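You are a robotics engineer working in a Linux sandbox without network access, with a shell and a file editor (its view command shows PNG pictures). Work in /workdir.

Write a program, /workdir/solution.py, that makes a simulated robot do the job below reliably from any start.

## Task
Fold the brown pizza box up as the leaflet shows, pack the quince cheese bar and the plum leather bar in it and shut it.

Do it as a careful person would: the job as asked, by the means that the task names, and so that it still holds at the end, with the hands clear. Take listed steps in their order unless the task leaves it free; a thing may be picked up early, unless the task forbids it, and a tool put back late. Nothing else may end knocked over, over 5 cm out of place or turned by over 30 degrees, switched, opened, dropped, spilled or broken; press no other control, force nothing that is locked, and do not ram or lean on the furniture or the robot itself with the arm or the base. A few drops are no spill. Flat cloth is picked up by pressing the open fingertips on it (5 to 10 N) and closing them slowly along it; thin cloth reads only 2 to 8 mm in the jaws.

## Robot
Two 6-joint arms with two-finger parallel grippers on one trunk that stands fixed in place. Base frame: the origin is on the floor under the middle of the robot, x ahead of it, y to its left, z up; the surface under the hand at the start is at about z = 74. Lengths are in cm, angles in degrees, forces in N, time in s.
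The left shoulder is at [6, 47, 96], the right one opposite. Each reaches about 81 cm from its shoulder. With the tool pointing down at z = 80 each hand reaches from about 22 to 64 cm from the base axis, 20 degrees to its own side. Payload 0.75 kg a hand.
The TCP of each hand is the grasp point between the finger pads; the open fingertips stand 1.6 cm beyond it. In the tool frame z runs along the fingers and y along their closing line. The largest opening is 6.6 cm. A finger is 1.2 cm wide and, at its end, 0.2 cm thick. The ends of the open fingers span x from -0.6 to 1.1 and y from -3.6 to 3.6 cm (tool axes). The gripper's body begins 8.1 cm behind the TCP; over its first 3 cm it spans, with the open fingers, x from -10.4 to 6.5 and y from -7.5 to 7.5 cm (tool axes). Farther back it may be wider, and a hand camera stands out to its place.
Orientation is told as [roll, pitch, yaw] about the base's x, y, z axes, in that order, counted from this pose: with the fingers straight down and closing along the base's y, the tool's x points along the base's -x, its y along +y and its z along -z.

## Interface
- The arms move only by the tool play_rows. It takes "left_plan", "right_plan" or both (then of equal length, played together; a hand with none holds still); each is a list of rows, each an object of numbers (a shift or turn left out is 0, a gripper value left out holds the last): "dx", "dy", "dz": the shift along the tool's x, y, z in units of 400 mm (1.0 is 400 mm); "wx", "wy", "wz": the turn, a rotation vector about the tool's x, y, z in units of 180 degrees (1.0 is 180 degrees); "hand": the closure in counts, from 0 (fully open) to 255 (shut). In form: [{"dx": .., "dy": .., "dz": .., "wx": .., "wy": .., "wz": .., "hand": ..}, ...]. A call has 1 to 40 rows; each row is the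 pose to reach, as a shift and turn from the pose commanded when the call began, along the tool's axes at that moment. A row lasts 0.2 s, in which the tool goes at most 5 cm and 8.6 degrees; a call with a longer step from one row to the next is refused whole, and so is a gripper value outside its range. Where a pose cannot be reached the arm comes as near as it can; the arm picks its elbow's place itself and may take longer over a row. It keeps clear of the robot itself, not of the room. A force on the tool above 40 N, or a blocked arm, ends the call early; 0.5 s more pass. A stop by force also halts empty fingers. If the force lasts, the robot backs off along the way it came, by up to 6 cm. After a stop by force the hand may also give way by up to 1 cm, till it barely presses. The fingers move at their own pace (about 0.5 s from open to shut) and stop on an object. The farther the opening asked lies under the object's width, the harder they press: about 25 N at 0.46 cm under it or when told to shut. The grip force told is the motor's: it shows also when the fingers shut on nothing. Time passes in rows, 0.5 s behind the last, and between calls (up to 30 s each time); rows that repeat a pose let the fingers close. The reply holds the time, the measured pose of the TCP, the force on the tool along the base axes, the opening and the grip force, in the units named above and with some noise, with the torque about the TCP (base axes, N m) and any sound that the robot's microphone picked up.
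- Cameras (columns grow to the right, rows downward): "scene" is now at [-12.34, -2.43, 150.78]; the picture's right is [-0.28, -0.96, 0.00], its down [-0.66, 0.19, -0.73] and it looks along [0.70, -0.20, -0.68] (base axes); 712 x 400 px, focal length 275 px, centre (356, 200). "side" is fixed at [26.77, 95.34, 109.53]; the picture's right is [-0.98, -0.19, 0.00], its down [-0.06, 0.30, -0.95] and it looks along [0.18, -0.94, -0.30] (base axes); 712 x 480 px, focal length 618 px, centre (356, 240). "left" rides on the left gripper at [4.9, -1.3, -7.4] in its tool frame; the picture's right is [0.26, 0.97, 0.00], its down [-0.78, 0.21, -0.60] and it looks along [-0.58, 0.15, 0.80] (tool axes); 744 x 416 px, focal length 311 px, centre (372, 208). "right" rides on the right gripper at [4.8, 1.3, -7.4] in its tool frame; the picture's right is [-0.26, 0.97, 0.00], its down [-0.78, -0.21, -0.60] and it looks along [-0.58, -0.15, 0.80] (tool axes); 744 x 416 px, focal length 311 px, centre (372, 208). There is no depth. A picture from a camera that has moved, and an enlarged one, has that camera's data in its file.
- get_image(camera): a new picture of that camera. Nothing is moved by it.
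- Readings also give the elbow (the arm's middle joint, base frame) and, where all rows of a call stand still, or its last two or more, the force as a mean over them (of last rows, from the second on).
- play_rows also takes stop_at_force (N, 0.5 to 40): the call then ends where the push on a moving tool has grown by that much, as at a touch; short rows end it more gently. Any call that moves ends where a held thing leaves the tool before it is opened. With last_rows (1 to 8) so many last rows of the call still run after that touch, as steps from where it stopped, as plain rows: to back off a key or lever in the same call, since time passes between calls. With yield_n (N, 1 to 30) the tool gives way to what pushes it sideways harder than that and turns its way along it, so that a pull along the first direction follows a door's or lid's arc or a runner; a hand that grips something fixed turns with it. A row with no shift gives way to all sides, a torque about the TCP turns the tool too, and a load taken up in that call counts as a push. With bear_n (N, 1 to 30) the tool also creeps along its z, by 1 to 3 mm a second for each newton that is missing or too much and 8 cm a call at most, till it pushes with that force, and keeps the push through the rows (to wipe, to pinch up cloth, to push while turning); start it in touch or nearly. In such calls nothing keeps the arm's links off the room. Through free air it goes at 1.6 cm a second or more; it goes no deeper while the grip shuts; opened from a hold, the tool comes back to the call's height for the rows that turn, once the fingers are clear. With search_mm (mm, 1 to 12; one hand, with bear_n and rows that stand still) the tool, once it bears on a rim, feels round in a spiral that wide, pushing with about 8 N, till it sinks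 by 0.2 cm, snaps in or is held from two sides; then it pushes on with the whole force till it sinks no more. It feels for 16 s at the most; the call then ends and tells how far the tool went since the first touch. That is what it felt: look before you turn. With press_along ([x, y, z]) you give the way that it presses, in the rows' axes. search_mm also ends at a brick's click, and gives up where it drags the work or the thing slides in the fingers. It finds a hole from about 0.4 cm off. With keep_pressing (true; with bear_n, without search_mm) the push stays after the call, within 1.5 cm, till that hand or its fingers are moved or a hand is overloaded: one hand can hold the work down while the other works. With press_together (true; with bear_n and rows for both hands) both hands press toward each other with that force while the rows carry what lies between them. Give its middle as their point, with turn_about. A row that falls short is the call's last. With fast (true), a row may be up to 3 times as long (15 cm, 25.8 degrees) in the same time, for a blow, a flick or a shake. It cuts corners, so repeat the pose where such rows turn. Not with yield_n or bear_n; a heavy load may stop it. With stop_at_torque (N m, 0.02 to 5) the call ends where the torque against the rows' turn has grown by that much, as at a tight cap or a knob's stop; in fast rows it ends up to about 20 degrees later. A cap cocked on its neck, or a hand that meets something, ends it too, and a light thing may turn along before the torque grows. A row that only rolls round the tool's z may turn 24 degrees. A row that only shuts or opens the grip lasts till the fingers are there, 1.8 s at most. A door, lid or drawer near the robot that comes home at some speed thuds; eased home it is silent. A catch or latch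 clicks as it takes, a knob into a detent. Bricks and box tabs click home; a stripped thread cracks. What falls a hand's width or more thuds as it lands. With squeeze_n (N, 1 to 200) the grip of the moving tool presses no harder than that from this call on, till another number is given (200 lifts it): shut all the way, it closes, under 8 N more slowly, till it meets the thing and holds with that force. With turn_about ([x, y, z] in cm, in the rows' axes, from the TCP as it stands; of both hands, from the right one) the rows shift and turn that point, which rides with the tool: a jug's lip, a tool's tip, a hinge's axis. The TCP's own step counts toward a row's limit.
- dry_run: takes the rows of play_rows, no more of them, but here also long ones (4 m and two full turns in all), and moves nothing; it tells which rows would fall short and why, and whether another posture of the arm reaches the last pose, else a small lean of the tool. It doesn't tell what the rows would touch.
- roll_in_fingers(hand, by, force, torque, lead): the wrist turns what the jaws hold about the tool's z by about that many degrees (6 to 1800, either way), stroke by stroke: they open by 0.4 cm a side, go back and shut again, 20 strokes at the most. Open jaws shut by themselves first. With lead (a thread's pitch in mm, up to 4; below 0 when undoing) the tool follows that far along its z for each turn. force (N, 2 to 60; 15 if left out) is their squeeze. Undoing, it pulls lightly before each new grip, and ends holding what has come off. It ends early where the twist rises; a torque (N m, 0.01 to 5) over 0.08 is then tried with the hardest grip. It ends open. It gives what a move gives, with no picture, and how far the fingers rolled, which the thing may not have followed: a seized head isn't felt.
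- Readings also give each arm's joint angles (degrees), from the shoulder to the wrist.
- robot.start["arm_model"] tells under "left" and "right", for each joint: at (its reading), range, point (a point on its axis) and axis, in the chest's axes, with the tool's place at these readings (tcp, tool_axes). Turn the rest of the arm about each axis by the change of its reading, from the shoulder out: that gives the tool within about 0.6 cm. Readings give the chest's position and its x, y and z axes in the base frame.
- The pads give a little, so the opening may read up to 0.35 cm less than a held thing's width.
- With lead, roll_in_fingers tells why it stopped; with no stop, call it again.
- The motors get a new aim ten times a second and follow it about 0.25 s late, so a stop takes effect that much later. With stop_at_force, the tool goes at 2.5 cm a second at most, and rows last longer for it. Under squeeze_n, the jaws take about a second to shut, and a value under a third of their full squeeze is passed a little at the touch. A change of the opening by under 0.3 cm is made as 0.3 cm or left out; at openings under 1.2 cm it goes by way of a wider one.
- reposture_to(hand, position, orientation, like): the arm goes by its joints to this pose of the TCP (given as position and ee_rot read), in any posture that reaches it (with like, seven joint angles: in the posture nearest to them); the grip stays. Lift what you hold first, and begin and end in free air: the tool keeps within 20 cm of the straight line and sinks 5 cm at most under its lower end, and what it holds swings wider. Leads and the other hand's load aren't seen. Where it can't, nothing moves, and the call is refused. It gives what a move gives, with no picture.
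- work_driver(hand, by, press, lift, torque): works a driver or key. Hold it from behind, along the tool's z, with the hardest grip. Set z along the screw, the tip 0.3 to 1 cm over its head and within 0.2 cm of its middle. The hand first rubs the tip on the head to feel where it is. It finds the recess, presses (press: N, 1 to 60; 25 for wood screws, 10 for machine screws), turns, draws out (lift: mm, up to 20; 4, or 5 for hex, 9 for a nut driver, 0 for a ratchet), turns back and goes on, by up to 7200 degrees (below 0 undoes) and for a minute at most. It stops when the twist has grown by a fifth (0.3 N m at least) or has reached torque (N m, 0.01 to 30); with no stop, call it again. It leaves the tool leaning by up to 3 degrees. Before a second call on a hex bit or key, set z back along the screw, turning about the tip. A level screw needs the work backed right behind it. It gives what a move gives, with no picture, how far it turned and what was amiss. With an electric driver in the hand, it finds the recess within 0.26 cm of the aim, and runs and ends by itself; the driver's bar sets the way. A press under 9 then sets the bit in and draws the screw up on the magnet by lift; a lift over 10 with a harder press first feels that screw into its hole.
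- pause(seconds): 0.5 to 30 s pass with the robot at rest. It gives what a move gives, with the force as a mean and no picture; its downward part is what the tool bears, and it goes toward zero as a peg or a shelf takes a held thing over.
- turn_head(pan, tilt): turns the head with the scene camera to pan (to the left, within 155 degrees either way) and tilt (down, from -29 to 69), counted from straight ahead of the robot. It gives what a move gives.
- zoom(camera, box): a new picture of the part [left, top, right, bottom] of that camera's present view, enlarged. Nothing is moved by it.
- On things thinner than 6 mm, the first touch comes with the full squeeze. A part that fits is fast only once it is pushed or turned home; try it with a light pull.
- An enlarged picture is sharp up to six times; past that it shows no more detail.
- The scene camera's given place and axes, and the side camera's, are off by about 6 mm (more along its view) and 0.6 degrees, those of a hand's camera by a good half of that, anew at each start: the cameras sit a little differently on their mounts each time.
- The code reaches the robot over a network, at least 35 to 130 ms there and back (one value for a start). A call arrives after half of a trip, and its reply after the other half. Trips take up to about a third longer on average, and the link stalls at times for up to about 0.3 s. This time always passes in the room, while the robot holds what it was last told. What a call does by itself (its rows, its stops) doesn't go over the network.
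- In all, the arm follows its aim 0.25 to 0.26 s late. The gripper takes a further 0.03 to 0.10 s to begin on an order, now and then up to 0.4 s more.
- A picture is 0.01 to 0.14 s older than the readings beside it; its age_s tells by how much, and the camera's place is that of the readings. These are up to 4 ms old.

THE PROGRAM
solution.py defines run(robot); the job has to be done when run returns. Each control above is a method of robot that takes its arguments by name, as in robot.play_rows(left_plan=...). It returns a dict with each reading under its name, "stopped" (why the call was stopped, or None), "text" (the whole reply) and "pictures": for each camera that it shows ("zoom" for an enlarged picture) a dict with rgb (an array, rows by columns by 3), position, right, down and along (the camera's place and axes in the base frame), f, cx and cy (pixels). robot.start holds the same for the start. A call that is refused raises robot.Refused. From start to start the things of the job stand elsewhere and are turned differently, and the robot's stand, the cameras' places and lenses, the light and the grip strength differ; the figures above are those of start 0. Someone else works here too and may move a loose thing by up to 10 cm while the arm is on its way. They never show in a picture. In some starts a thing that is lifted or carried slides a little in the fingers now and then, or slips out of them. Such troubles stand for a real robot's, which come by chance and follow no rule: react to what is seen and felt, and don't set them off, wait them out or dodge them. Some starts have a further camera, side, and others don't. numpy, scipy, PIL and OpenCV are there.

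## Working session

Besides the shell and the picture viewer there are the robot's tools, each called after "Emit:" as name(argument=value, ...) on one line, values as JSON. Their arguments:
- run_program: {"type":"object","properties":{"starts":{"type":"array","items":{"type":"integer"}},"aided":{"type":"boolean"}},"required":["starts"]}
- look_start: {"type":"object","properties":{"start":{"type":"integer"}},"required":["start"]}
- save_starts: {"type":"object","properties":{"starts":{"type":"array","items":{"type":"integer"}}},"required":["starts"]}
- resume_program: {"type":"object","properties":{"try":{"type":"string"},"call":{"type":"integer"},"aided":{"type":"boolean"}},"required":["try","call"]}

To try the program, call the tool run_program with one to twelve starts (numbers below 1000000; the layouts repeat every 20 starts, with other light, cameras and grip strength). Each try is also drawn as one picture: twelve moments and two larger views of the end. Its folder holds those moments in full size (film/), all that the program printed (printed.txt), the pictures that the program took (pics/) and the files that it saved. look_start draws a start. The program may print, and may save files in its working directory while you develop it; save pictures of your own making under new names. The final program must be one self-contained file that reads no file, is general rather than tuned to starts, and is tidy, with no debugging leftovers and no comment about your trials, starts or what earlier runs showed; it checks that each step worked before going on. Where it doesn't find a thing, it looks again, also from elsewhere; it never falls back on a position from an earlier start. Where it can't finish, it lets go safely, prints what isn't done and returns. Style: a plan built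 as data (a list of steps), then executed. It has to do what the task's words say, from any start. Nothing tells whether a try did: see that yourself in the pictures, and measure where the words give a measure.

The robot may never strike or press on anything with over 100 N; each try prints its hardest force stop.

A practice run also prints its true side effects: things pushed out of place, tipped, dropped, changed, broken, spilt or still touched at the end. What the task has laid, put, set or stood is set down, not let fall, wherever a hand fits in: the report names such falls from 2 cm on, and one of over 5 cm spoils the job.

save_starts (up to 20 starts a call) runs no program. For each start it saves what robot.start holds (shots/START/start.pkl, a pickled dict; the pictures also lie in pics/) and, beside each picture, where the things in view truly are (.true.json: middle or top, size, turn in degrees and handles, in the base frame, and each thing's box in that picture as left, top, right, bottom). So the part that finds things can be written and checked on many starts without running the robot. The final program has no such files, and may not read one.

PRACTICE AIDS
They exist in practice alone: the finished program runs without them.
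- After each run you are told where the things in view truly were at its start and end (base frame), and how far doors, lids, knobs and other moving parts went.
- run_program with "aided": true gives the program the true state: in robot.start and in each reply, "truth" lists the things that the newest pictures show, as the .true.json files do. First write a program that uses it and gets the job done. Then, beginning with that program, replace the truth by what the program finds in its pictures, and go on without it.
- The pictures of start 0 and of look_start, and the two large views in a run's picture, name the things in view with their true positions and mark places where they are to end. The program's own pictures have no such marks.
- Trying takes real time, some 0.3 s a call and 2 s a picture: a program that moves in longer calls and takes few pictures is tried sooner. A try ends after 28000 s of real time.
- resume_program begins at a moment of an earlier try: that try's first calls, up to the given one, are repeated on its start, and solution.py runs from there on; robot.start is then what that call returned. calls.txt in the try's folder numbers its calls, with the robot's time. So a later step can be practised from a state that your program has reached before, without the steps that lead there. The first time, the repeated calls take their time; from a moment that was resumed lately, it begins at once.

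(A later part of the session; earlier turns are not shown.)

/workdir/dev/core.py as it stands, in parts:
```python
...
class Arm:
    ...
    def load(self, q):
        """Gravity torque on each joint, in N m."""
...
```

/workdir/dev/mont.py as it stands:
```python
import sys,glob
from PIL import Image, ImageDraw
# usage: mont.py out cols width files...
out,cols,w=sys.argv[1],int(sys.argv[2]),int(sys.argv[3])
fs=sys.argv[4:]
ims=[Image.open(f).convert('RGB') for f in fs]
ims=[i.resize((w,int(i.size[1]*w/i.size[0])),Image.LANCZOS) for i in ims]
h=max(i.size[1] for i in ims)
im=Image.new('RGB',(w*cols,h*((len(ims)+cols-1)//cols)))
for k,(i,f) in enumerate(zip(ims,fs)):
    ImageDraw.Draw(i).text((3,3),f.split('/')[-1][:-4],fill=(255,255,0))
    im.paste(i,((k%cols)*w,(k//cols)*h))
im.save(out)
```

```bash
cd /workdir; cat dev/core.py
```

```text
import cv2
import numpy as np
from scipy.optimize import least_squares
from scipy.spatial.transform import Rotation

# ---------------------------------------------------------------- geometry
X, Y, Z = np.eye(3)
TABLE = 74.0
CARD = 0.3
DOWN = np.diag([-1.0, 1.0, -1.0])
TIP = np.array([0.4, 0.0, 1.6])
HALF_OPEN = 3.27


class Failed(Exception):
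    """A step that could not be done."""


def vec(*a):
    return np.array(a, float)


def unit(a):
    return a / np.linalg.norm(a)


def turn(rotvec):
    return Rotation.from_rotvec(np.radians(rotvec)).as_matrix()


def rot(axis, degrees):
    return turn(np.asarray(axis, float) * degrees)


def rotvec(matrix):
    return np.degrees(Rotation.from_matrix(matrix).as_rotvec())


def wrap(degrees):
    return (degrees + 180.0) % 360.0 - 180.0


def sind(degrees):
    return np.sin(np.radians(degrees))


def cosd(degrees):
    return np.cos(np.radians(degrees))


def lean(azimuth, tilt, roll=0.0):
    """Tool axes with the fingers tilted toward an azimuth; at roll 0 they close across the tilt."""
    return rot(Z, azimuth) @ rot(Y, -tilt) @ rot(Z, roll) @ DOWN


# ---------------------------------------------------------------- one arm
UPPER, FORE, HAND = np.hypot(30, 6), 30.0, 20.0
ELBOW_SET = np.degrees(np.arctan2(6, 30))
LOW = vec(-175, -104, 2, -175, -105, -175)
HIGH = vec(175, 70, 178, 175, 126, 175)
FLANGE = np.array([[0, 0, 1.0], [0, 1, 0], [-1, 0, 0]])
DROOP = vec(0, 0.155, 0.10, 0.4, 0.4, 0)
RUB_LOAD = vec(0, 0.095, 0.095, 0, 0, 0)
RUB_IDLE = vec(0.12, 0, 0, 0.15, 0.15, 0.15)


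class Arm:
    """Kinematics of one arm, with what was measured of its joint errors and friction."""

    def __init__(self, name):
        self.name = name
        self.side = 1.0 if name == "right" else -1.0
        self.shoulder = vec(6, -47 * self.side, 96)
        self.offset, self.flex = np.zeros(6), np.zeros(6)
        self.way, self.trim = np.zeros(6), np.zeros(6)
        self.aim = None
        self.sent = None
        self.camera = None

    def links(self, q):
        axes = rot(Z, self.side * q[0])
        elbow = self.shoulder + axes @ rot(Y, q[1] + ELBOW_SET) @ Z * UPPER
        axes = axes @ rot(Y, q[1] + q[2] - 90)
        wrist = elbow + axes @ X * FORE
        axes = axes @ rot(X, self.side * q[3]) @ rot(Y, q[4]) @ rot(X, self.side * q[5])
        return elbow, wrist, wrist + axes @ X * HAND, axes @ FLANGE

    def forward(self, q):
        return self.links(q)[2:]

    def inverse(self, tcp, axes, near=None):
        d = tcp - axes[:, 2] * HAND - self.shoulder
        far = np.linalg.norm(d)
        if far > UPPER + FORE - 0.05:
            return None
        azimuth = np.degrees(np.arctan2(d[1], d[0]))
        rise = np.degrees(np.arcsin(d[2] / far))
        a = np.degrees(np.arccos((UPPER ** 2 + far ** 2 - FORE ** 2) / (2 * UPPER * far)))
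        c = np.degrees(np.arccos((FORE ** 2 + far ** 2 - UPPER ** 2) / (2 * FORE * far)))
        lift, pitch = 90 - rise - a - ELBOW_SET, c - rise
        wrist = (rot(Z, azimuth) @ rot(Y, pitch)).T @ axes @ FLANGE.T
        r, b, t = Rotation.from_matrix(wrist).as_euler("XYX", degrees=True)
        s = self.side
        both = [vec(s * azimuth, lift, pitch + 90 - lift, s * r, b, s * t),
                vec(s * azimuth, lift, pitch + 90 - lift, wrap(s * r + 180), -b, wrap(s * t + 180))]
        return both[0] if near is None else min(both, key=lambda q: np.abs(q - near).sum())

    def load(self, q):
        """Gravity torque on each joint, in N m."""
        elbow, wrist, _, axes = self.links(q)
        out = vec(cosd(self.side * q[0]), sind(self.side * q[0]), 0)
        hand = wrist + axes[:, 2] * 7 - axes[:, 0] * 0.7
        masses = [(self.shoulder * 0.3 + elbow * 0.7, 0.8), ((elbow + wrist) / 2, 0.75), (hand, 0.95)]
        twist = np.cross(hand - wrist, -Z) * 0.95
        along = unit(wrist - elbow)
        return 0.0981 * vec(0, sum(m * (c - self.shoulder) @ out for c, m in masses),
                            sum(m * (c - elbow) @ out for c, m in masses[1:]), self.side * twist @ along,
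                            twist @ rot(along, self.side * q[3]) @ np.cross(Z, out), 0)

    def true_joints(self, motors):
        return motors + self.offset + self.flex * self.load(motors)

    def motors_for(self, joints):
        return joints - self.offset - self.flex * self.load(joints - self.offset)

    def tip_of(self, motors):
        tcp, axes = self.forward(self.true_joints(motors))
        return tcp + axes @ TIP, axes

    def motors_at(self, tip, axes, near=None):
        q = self.inverse(tip - axes @ TIP, axes, near)
        if q is None or margin(self.motors_for(q)) < 1:
            raise Failed(f"the {self.name} hand does not reach {np.round(tip, 1)}")
        return self.motors_for(q)

    def order(self, motors):
        """The pose to command so that the motors, against weight and friction, come to these angles."""
        step = motors - self.aim
        self.way = np.where(np.abs(step) > 0.02, np.sign(step), self.way)
        self.aim = motors
        load = self.load(motors)
        return self.forward(motors + self.trim - DROOP * load + self.way * (RUB_LOAD * np.abs(load) + RUB_IDLE))


def margin(q):
    return -99.0 if q is None else min((q - LOW).min(), (HIGH - q).min())


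# ---------------------------------------------------------------- both arms
class Hands:
    """Moves the fingertips through true poses: a way is a list of (tip, axes, closure)."""

    def __init__(self, robot):
        self.robot, self.reply = robot, robot.start
        self.arms = {name: Arm(name) for name in ("left", "right")}
        for name in self.arms:
            self.resume(name)

    def call(self, control, **arguments):
        reply = getattr(self.robot, control)(**arguments)
        if "left_position" in reply:
            self.reply = reply
        return reply

    def read(self, name):
        axes = Rotation.from_euler("xyz", self.reply[name + "_ee_rot"], degrees=True).as_matrix() @ DOWN
        return vec(*self.reply[name + "_position"]), axes

    def motors(self, name):
        told = np.delete(self.reply[name + "_joint angles"], 2)
        q = self.arms[name].inverse(*self.read(name), told)
        return told if q is None or np.abs(q - told).max() > 3 else q

    def tip(self, name):
        return self.arms[name].tip_of(self.motors(name))

    def goal(self, name):
        return self.arms[name].tip_of(self.arms[name].aim)

    def resume(self, name):
        arm = self.arms[name]
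        arm.sent, arm.aim, arm.trim = self.read(name), self.motors(name), np.zeros(6)

    def reposture(self, name, tip, axes):
        arm = self.arms[name]
        q = arm.motors_at(tip, axes)
        tcp, axes = arm.forward(q)
        angles = Rotation.from_matrix(axes @ DOWN.T).as_euler("xyz", degrees=True)
        self.call("reposture_to", hand=name, position=tcp.tolist(), orientation=angles.tolist(),
                  like=np.insert(q, 2, 0).tolist())
        arm.sent, arm.aim, arm.trim = (tcp, axes), self.motors(name), np.zeros(6)

    def straight(self, name, way, pace=3.5, spin=6.0):
        """Motor angles, row by row, for straight moves of the tip."""
        arm, (tip0, axes0), rows = self.arms[name], self.goal(name), []
        q = arm.aim
        for tip, axes, closure in way:
            axes = axes0 if axes is None else axes
            swing = rotvec(axes0.T @ axes)
            n = int(np.ceil(max(1, np.linalg.norm(tip - tip0) / pace, np.linalg.norm(swing) / spin) - 1e-6))
            for t in np.arange(1, n + 1) / n:
                q = arm.motors_at(tip0 + (tip - tip0) * t, axes0 @ turn(swing * t), q)
                rows.append((q, closure))
            tip0, axes0 = tip, axes
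        return rows

    def curved(self, name, way):
        """Motor angles, row by row, for moves by the joints through free air."""
        arm, rows = self.arms[name], []
        q0 = arm.aim
        arm.trim = np.zeros(6)
        for tip, axes, closure in way:
            q1 = arm.motors_at(tip, axes)
            poses = [arm.forward(q0 + (q1 - q0) * t) for t in np.linspace(0, 1, 9)]
            n = int(np.ceil(8 * max(max(np.linalg.norm(b[0] - a[0]) / 3.4, np.linalg.norm(rotvec(a[1].T @ b[1])) / 6.5)
                                    for a, b in zip(poses, poses[1:])) + 1e-6))
            rows += [(q0 + (q1 - q0) * t, closure) for t in np.arange(1, n + 1) / n]
            q0 = q1
        return rows

    def play(self, rows, **options):
        """Plays rows of motor angles for one hand or both; tells whether they all ran."""
        n = max(len(r) for r in rows.values())
        orders = {name: [self.arms[name].order(q) + (closure,) for q, closure in r + r[-1:] * (n - len(r))]
                  for name, r in rows.items()}
        for first in range(0, n, 40):
            plans = {}
            for name, poses in orders.items():
                tcp0, axes0 = self.arms[name].sent
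                plans[name + "_plan"] = plan = []
                for tcp, axes, closure in poses[first:first + 40]:
                    row = dict(zip(("dx", "dy", "dz", "wx", "wy", "wz"),
                                   np.r_[axes0.T @ (tcp - tcp0) / 40, rotvec(axes0.T @ axes) / 180].tolist()))
                    plan.append(row if closure is None else dict(row, hand=float(closure)))
            reply = self.call("play_rows", **plans, **options)
            if reply["stopped"] or "short by" in reply["text"]:
                for name in rows:
                    self.resume(name)
                return False
            for name, poses in orders.items():
                self.arms[name].sent = poses[first:first + 40][-1][:2]
        return True

    def move(self, name, *way, pace=3.5, spin=6.0, **options):
        return self.play({name: self.straight(name, way, pace, spin)}, **options)

    def swing(self, **ways):
        return self.play({name: self.curved(name, way) for name, way in ways.items()})

    def settle(self, *names, within=0.08, rounds=4):
        """Nudges the joints of free hands till the readings agree with the aim."""
        for _ in range(rounds):
            rows = {}
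            for name in names:
                arm = self.arms[name]
                if np.linalg.norm(self.tip(name)[0] - self.goal(name)[0]) > within:
                    miss = arm.aim - self.motors(name)
                    large = np.abs(miss) > vec(0.04, 0.04, 0.05, 0.15, 0.1, 0.4)
                    arm.trim = arm.trim + np.clip(miss, -1.5, 1.5) * large
                    arm.way = np.where(large, np.sign(miss), arm.way)
                    rows[name] = [(arm.aim, None)]
            if not rows:
                return
            self.play(rows)

    def picture(self, camera):
        return self.call("get_image", camera=camera)["pictures"][camera]


# ---------------------------------------------------------------- cameras
def project(view, points):
    d = np.asarray(points, float) - view["position"]
    depth = np.maximum(d @ view["along"], 1e-3)
    return np.stack([view["cx"] + view["f"] * (d @ view["right"]) / depth,
                     view["cy"] + view["f"] * (d @ view["down"]) / depth], -1)


def axes_of(view):
    return np.stack([view["right"], view["down"], view["along"]], 1)


def placed(view, position, axes):
    return dict(view, position=position, right=axes[:, 0], down=axes[:, 1], along=axes[:, 2])


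def shifted(view, x):
    return placed(view, view["position"] + x[:3], turn(x[3:6]) @ axes_of(view))


def sample(image, pixels):
    pixels = np.clip(pixels - 0.5, -1e4, 1e4).astype(np.float32)
    return cv2.remap(image, pixels[..., 0], pixels[..., 1], cv2.INTER_LINEAR)


def in_view(view, points, border=4):
    q = project(view, points)
    high, wide = view["rgb"].shape[:2]
    return ((points - view["position"]) @ view["along"] > 2) & (q > border).all(-1) & (q < (wide - border, high - border)).all(-1)


def across(view, points, tangents, outward):
    """Where edge points show in a picture, and the outward normals of the edges there."""
    q = project(view, points)
    t = project(view, points + 0.05 * tangents) - q
    n = np.stack([t[:, 1], -t[:, 0]], 1) / (np.linalg.norm(t, axis=1)[:, None] + 1e-9)
    return q, n * np.sign(((project(view, points + 0.05 * outward) - q) * n).sum(1))[:, None]


def warmth(rgb):
    """Red less blue: positive on the card, negative on the table."""
    soft = cv2.GaussianBlur(rgb.astype(np.float32), (0, 0), 0.7)
    return soft[..., 0] - soft[..., 2]


def brightness(rgb):
    return cv2.GaussianBlur(rgb.astype(np.float32).mean(2), (0, 0), 0.7)


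def robust_step(residual, x, prior, scale):
    """A few Gauss-Newton steps with outliers weighted down; gives the solution and its information."""
    for _ in range(3):
        r = residual(x)
        jac = np.stack([(residual(x + e * 1e-3) - r) / 1e-3 for e in np.eye(len(x))], 1)
        w = 0.25 / (scale ** 2 + r ** 2)
        info = jac.T @ (jac * w[:, None]) + np.diag(prior ** -2.0)
        x = x - np.linalg.solve(info, jac.T @ (w * r) + x / prior ** 2)
    return x, info


# ---------------------------------------------------------------- the flat blank
HALF_OUTLINE = [
    [(0, -20.7), (2.75, -20.7), (2.9, -21.02), (6.0, -21.02), (6.15, -20.7), (7.55, -20.7), (7.85, -15.14)],
    [(8.45, -14.2), (12.75, -14.2), (13.75, -12.2), (13.75, -8.32)],
    [(13.95, -8.32), (13.95, 8.32)],
    [(13.75, 8.32), (13.75, 12.2), (12.75, 14.2), (8.45, 14.2)],
    [(7.75, 15.1), (8.6, 15.3), (9.7, 15.95), (10.6, 16.95), (11.45, 18.2), (12.6, 20.4), (12.6, 28.1), (7.75, 29.9)],
    [(7.2, 30.7), (6.0, 35.65), (0, 35.65)]]


def outline():
    points, normals = [], []
    for chain in HALF_OUTLINE:
        for a, b in zip(chain, chain[1:]):
            a, b = vec(*a), vec(*b)
            length = np.linalg.norm(b - a)
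            t = (b - a) / length
            for s in np.linspace(0.25, length - 0.25, max(2, int(length * 2))) if length > 1 else ():
                for m in (1, -1):
                    points.append((m * (a + t * s)[0], (a + t * s)[1], 0))
                    normals.append((m * t[1], -t[0], 0))
    return np.array(points), np.array(normals)


OUTLINE, OUTWARD = outline()


def frame(pose):
    """Origin and axes of the box for a pose (x, y, yaw)."""
    return vec(pose[0], pose[1], TABLE), rot(Z, pose[2])


def fit_outline(view, pose, camera_prior, pose_prior, reaches):
    """Fits the camera's error and the pose of the flat blank to the card's edges in a picture."""
    warm, x = warmth(view["rgb"]), np.zeros(9)
    prior = np.r_[camera_prior, pose_prior].astype(float)
    for reach in reaches:
        seen = shifted(view, x)
        origin, axes = frame(pose + x[6:])
        facing = ((axes.T @ (seen["position"] - origin) - OUTLINE) * OUTWARD).sum(1) > 0
        local = OUTLINE + np.where(facing, 0.02, CARD - 0.02)[:, None] * Z
        keep = in_view(seen, origin + local @ axes.T)
        if keep.sum() < 20:
            return x, np.diag(prior ** -2.0), 0
        local, outward = local[keep], OUTWARD[keep] @ axes.T
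        q, n = across(seen, origin + local @ axes.T, np.cross(Z, outward), outward)
        s = np.arange(-reach - 5, reach + 6)
        line = sample(warm, q[:, None] + n[:, None] * s[None, :, None])
        k = np.arange(5, len(s) - 6)
        edge = (line[:, k] > 0) & (line[:, k + 1] <= 0) & (line[:, k - 5] > 12) & (line[:, k + 5] < -10)
        d = np.where(edge, s[k] + line[:, k] / np.maximum(line[:, k] - line[:, k + 1], 1e-3), 1e3)
        d = d[np.arange(len(d)), np.abs(d).argmin(1)]
        found = d < 900
        local, n, target = local[found], n[found], (q + n * d[:, None])[found]

        def residual(y):
            o, a = frame(pose + y[6:])
            return ((project(shifted(view, y), o + local @ a.T) - target) * n).sum(1)

        x, info = robust_step(residual, x, prior, max(reach / 5, 0.6))
    return x, info, int((np.abs(residual(x)) < 1.5).sum())


def search_blank(view):
    """The pose at which the blank's shape best covers what is card-coloured on the table."""
    xs, ys = np.arange(-15.0, 100.0, 0.5), np.arange(-60.0, 85.0, 0.5)
    grid = np.stack(np.meshgrid(xs, ys, [TABLE], indexing="ij"), -1)[:, :, 0]
    card = np.clip(sample(warmth(view["rgb"]), project(view, grid)) / 25, -1, 1)
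    half = np.array([p for chain in HALF_OUTLINE for p in chain])
    shape, best = np.r_[half, half[::-1] * (-1, 1)], (-1.0, None)
    for yaw in range(-180, 180, 3):
        inside = np.zeros((161, 161), np.uint8)
        cv2.fillPoly(inside, [np.round((shape @ rot(Z, yaw)[:2, :2].T)[:, ::-1] * 2 + 80).astype(np.int32)], 1)
        rim = cv2.dilate(inside, np.ones((9, 9), np.uint8)) - inside
        score = cv2.matchTemplate(card, (inside / inside.sum() - rim / rim.sum()).astype(np.float32), cv2.TM_CCORR) / 2
        i, j = np.unravel_index(score.argmax(), score.shape)
        if score[i, j] > best[0]:
            best = score[i, j], vec(xs[i + 80], ys[j + 80], yaw)
    return best[1], best[0]


# ---------------------------------------------------------------- calibration
def finger_edges():
    """Points on the outline of the open fingers as their own camera sees it, in the tool frame."""
    points, tangents, outward = [], [], []
    for s in (1, -1):
        for d in np.linspace(0.3, 2.7, 12):
            points += [(0.892 + 0.207 * d, s * (HALF_OPEN + 0.17 + 0.418 * d), 1.6 - d),
                       (-0.095 - 0.338 * d, s * (HALF_OPEN + 0.088 * d), 1.6 - d)]
            tangents += [(0.207, s * 0.418, -1), (-0.338, s * 0.088, -1)]
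            outward += [(1, 0, 0), (0, -s, 0)]
        for x in np.linspace(0.1, 0.7, 8):
            points.append((x, s * HALF_OPEN, 1.6))
            tangents.append((1, 0, 0))
            outward.append((0, -s, 0))
    return np.array(points), np.array(tangents, float), np.array(outward, float)


def fit_mount(mount, pictures):
    """Fits how a hand's camera sits on its mount to the dark outline of the fingers."""
    light = np.percentile([brightness(p["rgb"]) for p in pictures], 70, axis=0).astype(np.float32)
    logs, (points, tangents, outward), tries = np.log(light + 15), finger_edges(), []
    q0, n0 = across(mount, points, tangents, outward)
    steps = np.arange(-1.3, 1.31, 0.1)
    shifts = np.stack(np.meshgrid(steps, steps, steps[::3]), -1).reshape(-1, 3) @ axes_of(mount).T
    q = project(mount, points[None] - shifts[:, None])
    contrast = np.clip(sample(logs, q + 3 * n0) - sample(logs, q - 3 * n0), -0.5, 0.5).mean(1)
    x = np.r_[shifts[contrast.argmax()], 0, 0, 0]
    for reach in (7, 5, 3, 3):
        q, n = across(shifted(mount, x), points, tangents, outward)
        s = np.arange(-reach, reach + 0.1, 0.25)[None, :, None]
        rise = sample(light, q[:, None] + n[:, None] * (s + 0.75)) - sample(light, q[:, None] + n[:, None] * (s - 0.75))
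        target, clear = q + n * s[0, rise.argmax(1)], rise.max(1) > 8
        x, info = robust_step(lambda y: ((project(shifted(mount, y), points) - target) * n).sum(1) * clear,
                              x, vec(0.4, 0.4, 0.4, 0.35, 0.35, 0.35), 0.5)
    return x, info


def camera_pose(arm, motors, mount):
    tcp, axes = arm.forward(arm.true_joints(motors))
    return tcp + axes @ mount["position"], axes @ axes_of(mount)


def fit_arms(arms, sights, mounts, pose):
    """Fits joint errors, camera mounts and the blank's pose to where the hands' cameras saw themselves."""
    spread = np.r_[[1.5, 1.5, 1.5, 3, 3, 3], [1e-3, 0.3, 0.3, 1, 1, 1e-3], [0.4] * 6]
    origin0, axes0 = frame(pose)

    def unpack(y):
        for i, arm in enumerate(arms.values()):
            x = y[18 * i:18 * i + 18] * spread
            given, error, _ = mounts[arm.name]
            arm.offset, arm.flex, arm.camera = x[:6], x[6:12], shifted(given, error + x[12:])
        return pose + y[36:] * vec(1.2, 1.2, 0.8)

    def misses(y):
        origin, axes = frame(unpack(y))
        out = []
        for name, motors, seen, _ in sights:
            position, camera = camera_pose(arms[name], motors, arms[name].camera)
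            back = axes0 @ axes.T
            out.append(np.r_[origin0 + back @ (position - origin) - seen["position"], rotvec(back @ camera @ axes_of(seen).T)])
        return out

    def residual(y):
        terms = [s[3] @ m for s, m in zip(sights, misses(y))]
        for i, name in enumerate(arms):
            terms += [y[18 * i:18 * i + 12], np.linalg.cholesky(mounts[name][2]).T @ (y[18 * i + 12:18 * i + 18] * 0.4)]
        return np.concatenate(terms + [y[36:]])

    y = least_squares(residual, np.zeros(39), loss="soft_l1", max_nfev=15).x
    return unpack(y), np.array(misses(y))
```

```bash
cd /workdir; for f in dbg.py mock.py mk.sh x1.py x2.py x5.py x6.py x7.py; do echo "=== $f"; cat dev/$f; done
```

```text
=== dbg.py
import pickle, base64, sys
np.set_printoptions(precision=2, suppress=True, linewidth=200)
F0=lambda a:','.join(f'{x:.0f}' for x in a)
F1=lambda a:','.join(f'{x:.1f}' for x in a)
F2=lambda a:','.join(f'{x:.2f}' for x in a)
TRUTH={}
NCALL=[0]
_call=Hands.call
def call(s,control,**k):
    r=_call(s,control,**k); NCALL[0]+=1
    if 'truth' in r: TRUTH.update({t['name'].replace('brown pizza box ',''):t for t in r['truth']})
    extra=[l for l in r['text'].split('\n') if l.strip() and not l.startswith(('stop','time_s','left_','right_','chest','head','left joints','right joints'))]
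    if control in('play_rows','pause','reposture_to') and (extra or r['stopped']): print(f'  [{NCALL[0]}] TEXT',str(r['stopped'])[:100],[e[:200] for e in extra])
    return r
Hands.call=call
def angles():
    ab=lambda n:''.join(w[0] for w in n.split()).upper()
    b=TRUTH.get('brown pizza box')
    return '| '+' '.join(f"{ab(n)}={t['now']:.0f}" for n,t in sorted(TRUTH.items()) if abs(t.get('now',0))>.6)+(f" @{F1(b['centre'])} {b['yaw']:.0f} t{b['tilt']}" if b else '')
def show(h,tag,*names):
    s=f'[{NCALL[0]}] {tag}'
    for n in names: s+=f" {n[0]}:e {F2(h.tip(n)[0]-h.goal(n)[0])} F {F0(h.reply[n+'_ft_force'])} o{h.reply[n+'_opening']}"
    print(s,angles())
def true_pose():
    M={'brown pizza box':(0,0),'back wall':(0,11.57),'front wall':(0,-11.57),'inner wall':(0,-18.02),'left back ear':(-11.05,11.26),'left front ear':(-11.05,-11.26),'right back ear':(11.05,11.26),'right front ear':(11.05,-11.26),'left side':(-11.06,0),'right side':(11.06,0),'lid':(0,22.63),'wall top':(0,-14.81),'left lid wing':(-9.95,22.98),'right lid wing':(9.95,22.98)}
    T=TRUTH; n=[k for k in M if k in T and T[k]['centre'][2]<74.25]
    a=np.array([complex(*M[k]) for k in n]); b=np.array([complex(*T[k]['centre'][:2]) for k in n])
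    if len(n)<3: return vec(*T['brown pizza box']['centre'][:2],T['brown pizza box']['yaw'])
    r=((b-b.mean())*(a-a.mean()).conj()).sum(); r/=abs(r); c=b.mean()-r*a.mean()
    return vec(c.real,c.imag,np.degrees(np.angle(r)))
def strip(o):
    if isinstance(o,dict): return {k:strip(v) for k,v in o.items() if k!='rgb'}
    return o
def checkpoint(h,name,**more):
    st=dict(arms={n:strip(vars(a)) for n,a in h.arms.items()},more=strip(more),n=NCALL[0])
    pickle.dump(st,open(f'state_{name}.pkl','wb')); print(f'== checkpoint {name} at call {NCALL[0]} t={h.reply["time_s"]}')
def restore(robot):
    st=pickle.loads(base64.b64decode(STATE)); h=Hands(robot); NCALL[0]=st['n']
    for n,a in h.arms.items(): vars(a).update(st['arms'][n])
    if 'truth' in robot.start: TRUTH.update({t['name'].replace('brown pizza box ',''):t for t in robot.start['truth']})
    return h,st['more']
def zoom_at(h,view,P,half,camera='scene'):
    u,v=project(view,P); H,W=(400,712) if camera=='scene' else (480,712) if camera=='side' else (416,744)
    hw=min(W/2,half*view['f']/((np.array(P)-view['position'])@view['along'])); hh=hw*H/W
    u=np.clip(u,hw,W-hw); v=np.clip(v,hh,H-hh)
    return h.call('zoom',camera=camera,box=[int(u-hw),int(v-hh),int(u+hw),int(v+hh)])['pictures']['zoom']
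MOCK=False
def tracker(m):
    p0=m.get('tp') if m.get('tp') is not None else (true_pose() if TRUTH else None)
    def box():
        d=true_pose()-p0 if TRUTH else 0
        c,B=frame(m['pose']+d); return B,lambda u,v,z=0:c+B@vec(u,v,z)
    return box
def now(n): return TRUTH[n]['now'] if TRUTH else 0
=== mock.py
"""Runs solution.py against a kinematic stand-in, to catch reach errors and typos."""
import sys,os,pickle,numpy as np,io,contextlib
G={}; exec(compile(open('/workdir/solution.py').read(),'solution.py','exec'),G)
from scipy.spatial.transform import Rotation as Ro
os.chdir('/workdir/tmp')
class Mock:
    class Refused(Exception): pass
    def __init__(s):
        s.start=pickle.load(open('/workdir/shots/0/start.pkl','rb')); s.r=dict(s.start,text='',stopped=None); s.arms={n:G['Arm'](n) for n in('left','right')}; s.cmd={}
        for n in s.arms: s.cmd[n]=(np.array(s.r[n+'_position']),Ro.from_euler('xyz',s.r[n+'_ee_rot'],degrees=True).as_matrix()@G['DOWN'])
        if 'STATE' in G:
            st=pickle.loads(G['base64'].b64decode(G['STATE']))
            for n in s.arms: s.cmd[n]=st['arms'][n]['sent']; s.r[n+'_joint angles']=list(np.insert(st['arms'][n]['aim'],2,0)); s.put(n)
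            s.start=dict(s.r)
    def put(s,n):
        a=s.arms[n]; q=a.inverse(*s.cmd[n],np.delete(s.r[n+'_joint angles'],2))
        if G['margin'](q)<0: print('MOCK: command out of reach',n,s.cmd[n][0]); return
        q=q+G['DROOP']*a.load(q); p,R=a.forward(q)
        s.r[n+'_position']=list(p); s.r[n+'_ee_rot']=list(Ro.from_matrix(R@G['DOWN'].T).as_euler('xyz',degrees=True)); s.r[n+'_joint angles']=list(np.insert(q,2,0))
    def play_rows(s,**k):
        for n in s.arms:
            if n+'_plan' in k:
                p0,R0=s.cmd[n]; pp,RR=p0,R0; assert len(k[n+'_plan'])<=40
                for r in k[n+'_plan']:
                    p=p0+R0@np.array([r.get(a,0) for a in('dx','dy','dz')])*40; R=R0@Ro.from_rotvec(np.array([r.get(a,0) for a in('wx','wy','wz')])*np.pi).as_matrix()
                    d,w=np.linalg.norm(p-pp),np.degrees(Ro.from_matrix(RR.T@R).magnitude())
                    if d>5 or w>8.6: print('MOCK: row too long',n,d,w,p)
                    pp,RR=p,R; s.cmd[n]=(p,R); s.put(n)
                    if 'hand' in r: s.r[n+'_opening']=round(6.6*(1-r['hand']/255),2)
                    b=p+np.array([(a,b,-9.6) for a,b in((-10.4,0),(6.5,0),(0,7.5),(0,-7.5))])@R.T
                    if b[:,2].min()<74.5 or b[:,0].min()<18.7: print('MOCK: body low/near',n,p.round(1),b.min(0).round(1))
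                    if abs(s.r[n+'_joint angles'][5])<8: print('MOCK: wrist straight',n,p.round(1))
        return dict(s.r)
    def reposture_to(s,hand,position,orientation,like):
        s.cmd[hand]=(np.array(position),Ro.from_euler('xyz',orientation,degrees=True).as_matrix()@G['DOWN']); s.r[hand+'_joint angles']=like; s.put(hand); return dict(s.r)
    def get_image(s,camera): return dict(s.r,pictures={camera:s.start['pictures'].get(camera,s.start['pictures']['scene'])})
    def zoom(s,camera,box): return dict(s.r,pictures={'zoom':s.start['pictures'].get(camera,s.start['pictures']['scene'])})
    def pause(s,**k): return dict(s.r)
    turn_head=pause
G['MOCK']=True
buf=io.StringIO()
try:
    with contextlib.redirect_stdout(buf): G['run'](Mock())
    ok=True
except BaseException as e:
    import traceback; ok=False; tb=traceback.format_exc().split('\n')
L=buf.getvalue().split('\n'); M=[l for l in L if 'MOCK' in l]
print('\n'.join(M[:6]+([f'... {len(M)} in all'] if len(M)>6 else [])))
print('mock ok' if ok else '\n'.join(L[-3:]+[l[:200] for l in tb if '~~' not in l and '^^' not in l][3:]))
=== mk.sh
#!/bin/sh
# mk.sh exp [state.pkl]
cd /workdir
cat dev/core.py dev/dbg.py > solution.py
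if [ -n "$2" ]; then echo "STATE='$(base64 -w0 $2)'" >> solution.py; fi
cat dev/$1.py >> solution.py
python3 -m py_compile solution.py
python3 dev/mock.py
=== x1.py
def run(robot):
    h=Hands(robot); rng=np.random.default_rng(1)
    park={n:(vec(30,-42*a.side,98),lean(20*a.side,0)) for n,a in h.arms.items()}
    for n in park: h.reposture(n,*park[n])
    h.call('turn_head',pan=8,tilt=56)
    scene=h.picture('scene'); pose,score=search_blank(scene)
    view=zoom_at(h,scene,vec(pose[0],pose[1]+7,74),36)
    x,info,n=fit_outline(view,pose,[.6]*6,[3,3,5],(25,15,8,4,4)); pose=pose+x[6:]
    print('blank',pose,score,n,x,'true',true_pose())
    c,B=frame(pose); sights=[]; mounts={}
    for name,arm in h.arms.items():
        pics=[]; s=arm.side
        while len(pics)<9:
            P=c+vec(rng.uniform(-6,8),rng.uniform(-12,12)+(-4 if s>0 else 6),rng.uniform(5,11))
            R=lean(s*rng.uniform(30,100),rng.uniform(0,45),rng.uniform(-100,100))
            p=P-R@TIP; q=arm.inverse(p,R)
            body=p+np.array([(a,b,-9) for a,b in((-10.4,0),(6.5,0),(0,7.5),(0,-7.5))])@R.T
            if margin(q)<15 or abs(q[4])<20 or body[:,0].min()<22 or body[:,0].max()>54 or body[:,2].min()<78: continue
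            cam=p+R@vec(4.9,0,-7.4); d=R@vec(-.58,0,.8); g=B.T@(cam+d*(74-cam[2])/d[2]-c)
            if d[2]>-.7 or abs(g[0])>10 or not -15<g[1]<22: continue
            h.swing(**{name:[(P,R,0)]}); show(h,'cal',name); pic=h.picture(name); pics.append(pic)
            x,info,n=fit_outline(pic,pose,(2,2,2,5,5,5),[1e-3]*3,(60,60,40,40,25,15,8,5,4,4))
            cov=np.linalg.inv(info[:6,:6])+np.diag([.05]*3+[.1]*3)**2
            print('   ',n,F2(x[:6]),F2(np.sqrt(np.diag(cov))))
            if n>40: sights.append((name,h.motors(name),shifted(pic,x),np.linalg.cholesky(np.linalg.inv(cov)).T))
        tcp,R=h.read(name); given=placed(pic,R.T@(pic['position']-tcp),R.T@axes_of(pic))
        mounts[name]=(given,)+fit_mount(given,pics); print('mount',F2(mounts[name][1]))
        h.swing(**{name:[park[name]+(0,)]})
    pickle.dump((sights,mounts,pose,true_pose(),view),open('cal.pkl','wb'))
    pose,miss=fit_arms(h.arms,sights,mounts,pose)
    print('pose',pose,true_pose(),'rms',np.sqrt((miss**2).mean(0)))
    for a in h.arms.values(): print(F1(a.offset),F2(a.flex))
    x,info,n=fit_outline(view,pose,[.8]*6,[1e-3]*3,(25,15,8,4,4)); print('scene',x,n)
    checkpoint(h,'cal',pose=pose,scene=scene,err=x[:6])
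=== x2.py
def run(robot):
    h,m=restore(robot); h.picture('scene'); side=h.picture('side'); box=tracker(m)
    for k,(top,cl) in enumerate(((45,70),(45,255),(45,255),(35,255),(45,255))):
        B,W=box(); dep=.5
        R=B@rot(Y,-2.6 if k==0 else 0)@lean(-90,10); P=W(-10.85,0,.15 if k==0 else .3)
        if k>=2: P=W(-8.15,0,.3+dep)
        if k>=3: P=W(-8.15,0,2+dep)
        h.move('left',(P+Z*6,R,0)); h.move('left',(P+Z*.6,R,0),pace=2); h.settle('left')
        h.move('left',(P-Z*dep,R,0),pace=.3)
        piv=W(-7.9,0,.3) if k<2 else W(-8.15,0,.15); way=[(P-Z*dep,R,cl)]*2
        h.move('left',*way,squeeze_n=6); h.call('pause',seconds=1); show(h,'closed','left')
        for aa in ((5,10,15,20),np.linspace(25,top,5)):
            h.move('left',*[(piv+rot(B@Y,a)@(P-piv-Z*dep*(k>1))-Z*dep*(k<2),rot(B@Y,a)@R,None) for a in aa],spin=3); show(h,f'rot {aa[-1]}','left')
        zoom_at(h,side,P,10,'side')
        h.move('left',*[(h.goal('left')[0]+Z*.5,None,0)]*3); h.move('left',(h.goal('left')[0]+Z*5,None,0)); show(h,'up','left')
    h.call('pause',seconds=10); show(h,'wait')
    checkpoint(h,'side',**m)
=== x5.py
def stroke_path(th0,L,top,w0=6.1,phimax=52):
    "inner tip d inside hinge; returns d, list of (phi,w,theta)"
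    ex=lambda th:(L*cosd(th)+.15*sind(th),L*sind(th)-.15*cosd(th)-.15)
    s=ex(th0)[1]; d=w0+.088*s-ex(th0)[0]; out=[]
    for th in np.arange(th0,top,4.):
        a,b=ex(th); D=np.hypot(a+d,b)
        if D<s+.4: break
        phi=np.degrees(np.arctan2(b,a+d)-np.arcsin(s/D))
        if phi>phimax: break
        out.append((phi,np.sqrt(D*D-s*s)-.088*s,th))
    return d,out
def run(robot):
    h,m=restore(robot); h.picture('scene'); side=h.picture('side'); box=tracker(m)
    B,W=box(); R=B@lean(-90,22)
    h.resume('left'); h.reposture('left',W(-10,0,14),R)
    for k in range(3):
        B,W=box(); R=B@lean(-90,22); th0=now('left side') if not MOCK else (28,45,60)[k]
        d,path=stroke_path(th0,5.8,140,5.9); dep=.7
        I=W(-8.15+d,3,.45); P=I-B@X*HALF_OPEN
        h.move('left',(P+Z*6,R,0),(P+Z*.6,R,0),pace=2); h.move('left',(P-Z*dep,R,0),pace=.4)
        h.move('left',*[(I-B@X*3.05-Z*dep,R,255)]*2,squeeze_n=6); show(h,f'closed d={d:.1f}','left')
        for part in np.array_split(np.array(path),3):
            h.move('left',*[(I-rot(B@Y,phi)@B@X*w/2-Z*dep,rot(B@Y,phi)@R,None) for phi,w,th in part],spin=3); show(h,f'to {F1(part[-1])}','left')
        zoom_at(h,side,W(-8,0,3),14,'side')
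        g=h.goal('left')[0]
        h.move('left',(g+Z*1.5,None,0),(g+Z*3,None,0),(g+Z*3,None,0)); h.move('left',(W(-9,0,8),R,0)); show(h,'up','left')
        if now('left side')>55: break
    checkpoint(h,'side',**m)
=== x6.py
def run(robot):
    h,m=restore(robot); h.picture('scene'); side=h.picture('side'); box=tracker(m)
    B,W=box(); R=B@lean(-90,22)
    # force needed: inner tip on the base, close in steps
    P=W(-8.15+2.4-HALF_OPEN,3,.45); dep=.7
    h.move('left',(P+Z*6,R,0),(P+Z*.6,R,0),pace=2); h.move('left',(P-Z*dep,R,0),pace=.4)
    for cl in (30,50,70,90,110,130,150):
        w=6.6*(1-cl/255)+.3
        h.move('left',*[(P-Z*dep+B@X*(6.6-w)/2,R,cl)]*3,squeeze_n=200); show(h,f'cl {cl} f={h.reply["left_finger_force"]}','left')
    h.move('left',*[(P-Z*dep,R,0)]*3);h.move('left',(P+Z*8,R,0)); show(h,'up')
    B,W=box(); Rh=B@lean(90,40); H=W(3,-3,.55)
    R=B@lean(-90,25,180)
    arc=lambda a,r,dz=0: W(-8.15-r*cosd(a)-.35*sind(a),2,.15+r*sind(a)-.35*cosd(a)+dz)
    h.swing(left=[(arc(50,7,6),R,255)])
    h.swing(right=[(H+Z*6-B@Y*4,Rh,0)])
    h.move('right',(H+Z*1,Rh,0)); h.move('right',(H-Z*.9,Rh,0),pace=.5)
    for top in (130,150,165,180):
        B,W=box()
        a0=now('left side') if not MOCK else 56
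        h.move('left',(arc(a0-20,7.5),R,255),(arc(a0-20,4.5),R,255),pace=2)
        h.move('left',*[(arc(a,4.5),R,255) for a in np.arange(a0-15,top+4,5)]); show(h,f'at {top}','left','right')
        if top in (180,): zoom_at(h,side,W(-8,0,3),14,'side')
        h.move('left',*[(arc(a,4.5),R,255) for a in np.arange(top,a0-20,-10)],(arc(a0-20,7.5),R,255)); show(h,'off')
    h.call('pause',seconds=10); show(h,'wait')
    checkpoint(h,'side',**m)
=== x7.py
def run(robot):
    h,m=restore(robot); out=[]
    spot={'left':vec(52,22,74.3),'right':vec(51,-20,74)}
    for az,t,roll in ((0,10,0),(45,35,0),(65,35,0),(-40,30,0)):
        R={n:lean(a.side*az+(20*a.side),t,roll) for n,a in h.arms.items()}
        h.swing(**{n:[(spot[n]+Z*5,R[n],255)] for n in spot})
        for d in ((0,0,1),(0,0,-.4),(0,0,-.8),(.4,0,-.8),(-.4,0,-.8),(0,.4,-.8),(0,-.4,-.8),(0,0,-.8),(0,0,4)):
            h.play({n:h.straight(n,[(spot[n]+vec(*d),R[n],255)],.5 if d[2]<0 else 2) for n in spot})
            for n,a in h.arms.items(): out.append((n,d,a.inverse(*a.sent,a.aim),h.motors(n),a.way.copy(),h.reply[n+'_ft_force'],h.reply[n+'_wrist_torque']))
            if d[:2]==(0,0) and d[2]==-.8: show(h,f'{az} {t}','left','right')
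    pickle.dump(out,open('id.pkl','wb'))
```

View /workdir/start0/pics/000_scene.png

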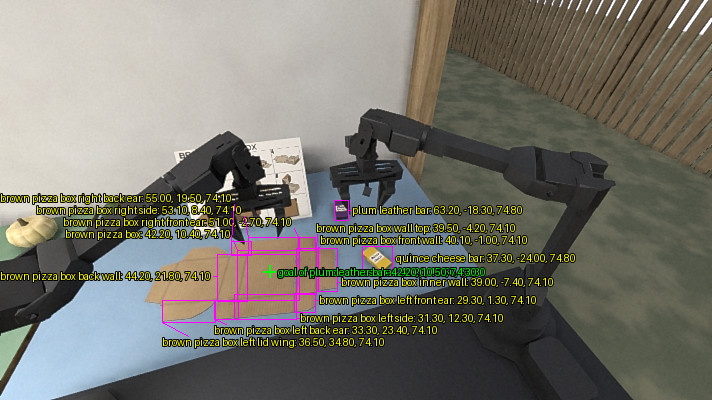

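View /workdir/start0/pics/000_side.png

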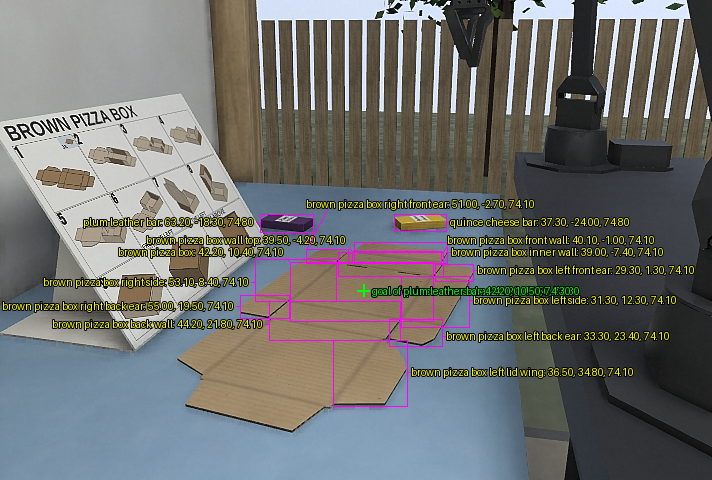

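```bash
cd /workdir; ls pics tmp runs/023_start0 runs/023_start0/* runs/024_start0 | head -150
```

```text
runs/023_start0/calls.txt
runs/023_start0/film.png
runs/023_start0/printed.txt
runs/023_start0/solution.py
runs/023_start0/state_side.pkl

pics:

runs/023_start0:
calls.txt
film
film.png
pics
printed.txt
solution.py
state_side.pkl

runs/023_start0/film:
00_123s.png
01_129s.png
02_139s.png
03_147s.png
04_155s.png
05_159s.png
06_179s.png
07_191s.png
08_203s.png
09_214s.png
10_234s.png
11_234s.png

runs/023_start0/pics:
117_scene.json
117_scene.png
118_side.json
118_side.png
150_zoom.json
150_zoom.png

runs/024_start0:
calls.txt
film
film.png
printed.txt
solution.py

tmp:
a.png
b.png
id.pkl
m_scene_0.png
m_scene_1.png
m_scene_2.png
state_side.pkl
```

```bash
cd /workdir; ls runs/002_start0/pics runs/003_start0/pics; cat runs/024_start0/printed.txt | head -30; cat shots/0/pics/000_scene.true.json | python3 -c "
import json,sys
for t in json.load(sys.stdin): print(t)" | cut -c1-400
```

```text
runs/002_start0/pics:
000_left.json
000_left.png
000_right.json
000_right.png
000_scene.json
000_scene.png
000_side.json
000_side.png
003_scene.json
003_scene.png
004_zoom.json
004_zoom.png
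005_zoom.json
005_zoom.png
006_zoom.json
006_zoom.png
007_zoom.json
007_zoom.png
008_zoom.json
008_zoom.png
009_zoom.json
009_zoom.png
010_zoom.json
010_zoom.png

runs/003_start0/pics:
000_left.json
000_left.png
000_right.json
000_right.png
000_scene.json
000_scene.png
000_side.json
000_side.png
004_right.json
004_right.png
005_zoom.json
005_zoom.png
006_zoom.json
006_zoom.png
007_zoom.json
007_zoom.png
011_left.json
011_left.png
012_zoom.json
012_zoom.png
013_zoom.json
013_zoom.png
015_zoom.json
015_zoom.png
018_zoom.json
018_zoom.png
020_zoom.json
020_zoom.png
023_zoom.json
023_zoom.png
025_zoom.json
025_zoom.png
026_zoom.json
026_zoom.png
029_zoom.json
029_zoom.png
030_zoom.json
030_zoom.png
[47] 0 0 l:e 0.15,0.01,1.24 F -18,9,33 o0.0 r:e 0.18,0.11,1.36 F -17,-4,30 o0.0 | 
  [48] TEXT stopped in row 2 (right hand): the force on the tool passed its limit at 40 N (the readings are from []
[52] 0 0 l:e 0.77,-0.31,1.29 F 7,-4,3 o0.0 r:e 0.21,-0.01,1.37 F -21,-8,23 o0.0 | 
Traceback (most recent call last):
  File "solution.py", line 542, in run
    h.swing(**{n:[(spot[n]+Z*5,R[n],255)] for n in spot})
    ~~~~~~~^^^^^^^^^^^^^^^^^^^^^^^^^^^^^^^^^^^^^^^^^^^^^^
  File "solution.py", line 248, in swing
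    return self.play({name: self.curved(name, way) for name, way in ways.items()})
                            ~~~~~~~~~~~^^^^^^^^^^^
  File "solution.py", line 213, in curved
    q1 = arm.motors_at(tip, axes)
  File "solution.py", line 133, in motors_at
    raise Failed(f"the {self.name} hand does not reach {np.round(tip, 1)}")
<run_path>.Failed: the left hand does not reach [42.  33.  79.3]
time_s
things
```

```bash
cd /workdir; python3 dev/mont.py tmp/a.png 3 600 runs/003_start0/pics/0{05,06,07,12,13,15}_zoom.png runs/002_start0/pics/00{5,6,7}_zoom.png; python3 -c "
import json
for t in json.load(open('shots/0/pics/000_scene.true.json'))['things']: print(t)" | cut -c1-330
```

```text
{'name': 'brown pizza box', 'centre': [42.2, 10.4, 74.1], 'size': [16.3, 17.3, 0.3], 'yaw': -10.0, 'tilt': 0, 'foot_top_z': [74.0, 74.3], 'box': [237, 250, 299, 300]}
{'name': 'quince cheese bar', 'centre': [37.3, -24.0, 74.8], 'size': [4.6, 9.5, 1.7], 'yaw': -64.0, 'tilt': 0, 'foot_top_z': [74.0, 75.7], 'box': [362, 246, 392, 273]}
{'name': 'brown pizza box inside', 'top': [42.2, 10.5, 74.3], 'size': [13.6, 13.6], 'yaw': -10.0}
{'name': 'plum leather bar', 'centre': [63.2, -18.3, 74.8], 'size': [4.6, 9.5, 1.7], 'yaw': -99.0, 'tilt': 0, 'foot_top_z': [74.0, 75.7], 'box': [334, 200, 348, 220]}
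{'name': 'brown pizza box left front ear', 'centre': [29.3, 1.3, 74.1], 'handles': [[30.0, -1.2, 74.1]], 'moves': 'turns', 'axis': [-0.98, 0.18, 0.0], 'pivot': [29.7, 4.2, 74.1], 'now': -0.0, 'shut_open': [90.0, 0.0], 'box': [294, 293, 315, 312]}
{'name': 'brown pizza box left side', 'centre': [31.3, 12.3, 74.1], 'moves': 'turns', 'axis': [0.18, 0.98, 0.0], 'pivot': [34.1, 11.8, 74.1], 'now': -0.0, 'shut_open': [90.0, 0.0], 'box': [234, 294, 296, 319]}
{'name': 'brown pizza box inner wall', 'centre': [39.0, -7.4, 74.1], 'handles': [[38.6, -9.4, 74.1]], 'moves': 'turns', 'axis': [-0.98, 0.18, 0.0], 'pivot': [39.5, -4.5, 74.1], 'now': -0.0, 'shut_open': [90.0, 0.0], 'box': [318, 248, 337, 291]}
{'name': 'brown pizza box front wall', 'centre': [40.1, -1.0, 74.1], 'moves': 'turns', 'axis': [-0.98, 0.18, 0.0], 'pivot': [40.6, 1.8, 74.1], 'now': -0.0, 'shut_open': [90.0, 0.0], 'box': [296, 248, 316, 294]}
{'name': 'brown pizza box wall top', 'centre': [39.5, -4.2, 74.1], 'moves': 'turns', 'axis': [-0.98, 0.18, 0.0], 'pivot': [39.6, -3.9, 74.1], 'now': -0.0, 'shut_open': [90.0, 0.0], 'box': [316, 249, 318, 291]}
{'name': 'brown pizza box left back ear', 'centre': [33.3, 23.4, 74.1], 'handles': [[34.8, 25.4, 74.1]], 'moves': 'turns', 'axis': [0.98, -0.18, 0.0], 'pivot': [32.7, 20.5, 74.1], 'now': 0.0, 'shut_open': [90.0, 0.0], 'box': [214, 300, 238, 319]}
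{'name': 'brown pizza box back wall', 'centre': [44.2, 21.8, 74.1], 'moves': 'turns', 'axis': [0.98, -0.18, 0.0], 'pivot': [43.7, 18.9, 74.1], 'now': -0.0, 'shut_open': [90.0, 0.0], 'box': [217, 254, 247, 301]}
{'name': 'brown pizza box right front ear', 'centre': [51.0, -2.7, 74.1], 'handles': [[50.2, -4.8, 74.1]], 'moves': 'turns', 'axis': [-0.98, 0.18, 0.0], 'pivot': [51.6, 0.2, 74.1], 'now': -0.0, 'shut_open': [90.0, 0.0], 'box': [298, 237, 315, 250]}
{'name': 'brown pizza box right side', 'centre': [53.1, 8.4, 74.1], 'moves': 'turns', 'axis': [-0.18, -0.98, 0.0], 'pivot': [50.2, 8.9, 74.1], 'now': -0.0, 'shut_open': [90.0, 0.0], 'box': [248, 237, 299, 254]}
{'name': 'brown pizza box left lid wing', 'centre': [36.5, 34.8, 74.1], 'handles': [[34.8, 36.5, 74.1]], 'moves': 'turns', 'axis': [0.18, 0.98, 0.0], 'pivot': [38.6, 34.0, 74.1], 'now': 0.0, 'shut_open': [90.0, 0.0], 'box': [162, 300, 215, 322]}
{'name': 'brown pizza box right back ear', 'centre': [55.0, 19.5, 74.1], 'handles': [[55.0, 21.8, 74.1]], 'moves': 'turns', 'axis': [0.98, -0.18, 0.0], 'pivot': [54.6, 16.6, 74.1], 'now': 0.0, 'shut_open': [90.0, 0.0], 'box': [231, 241, 251, 255]}
```

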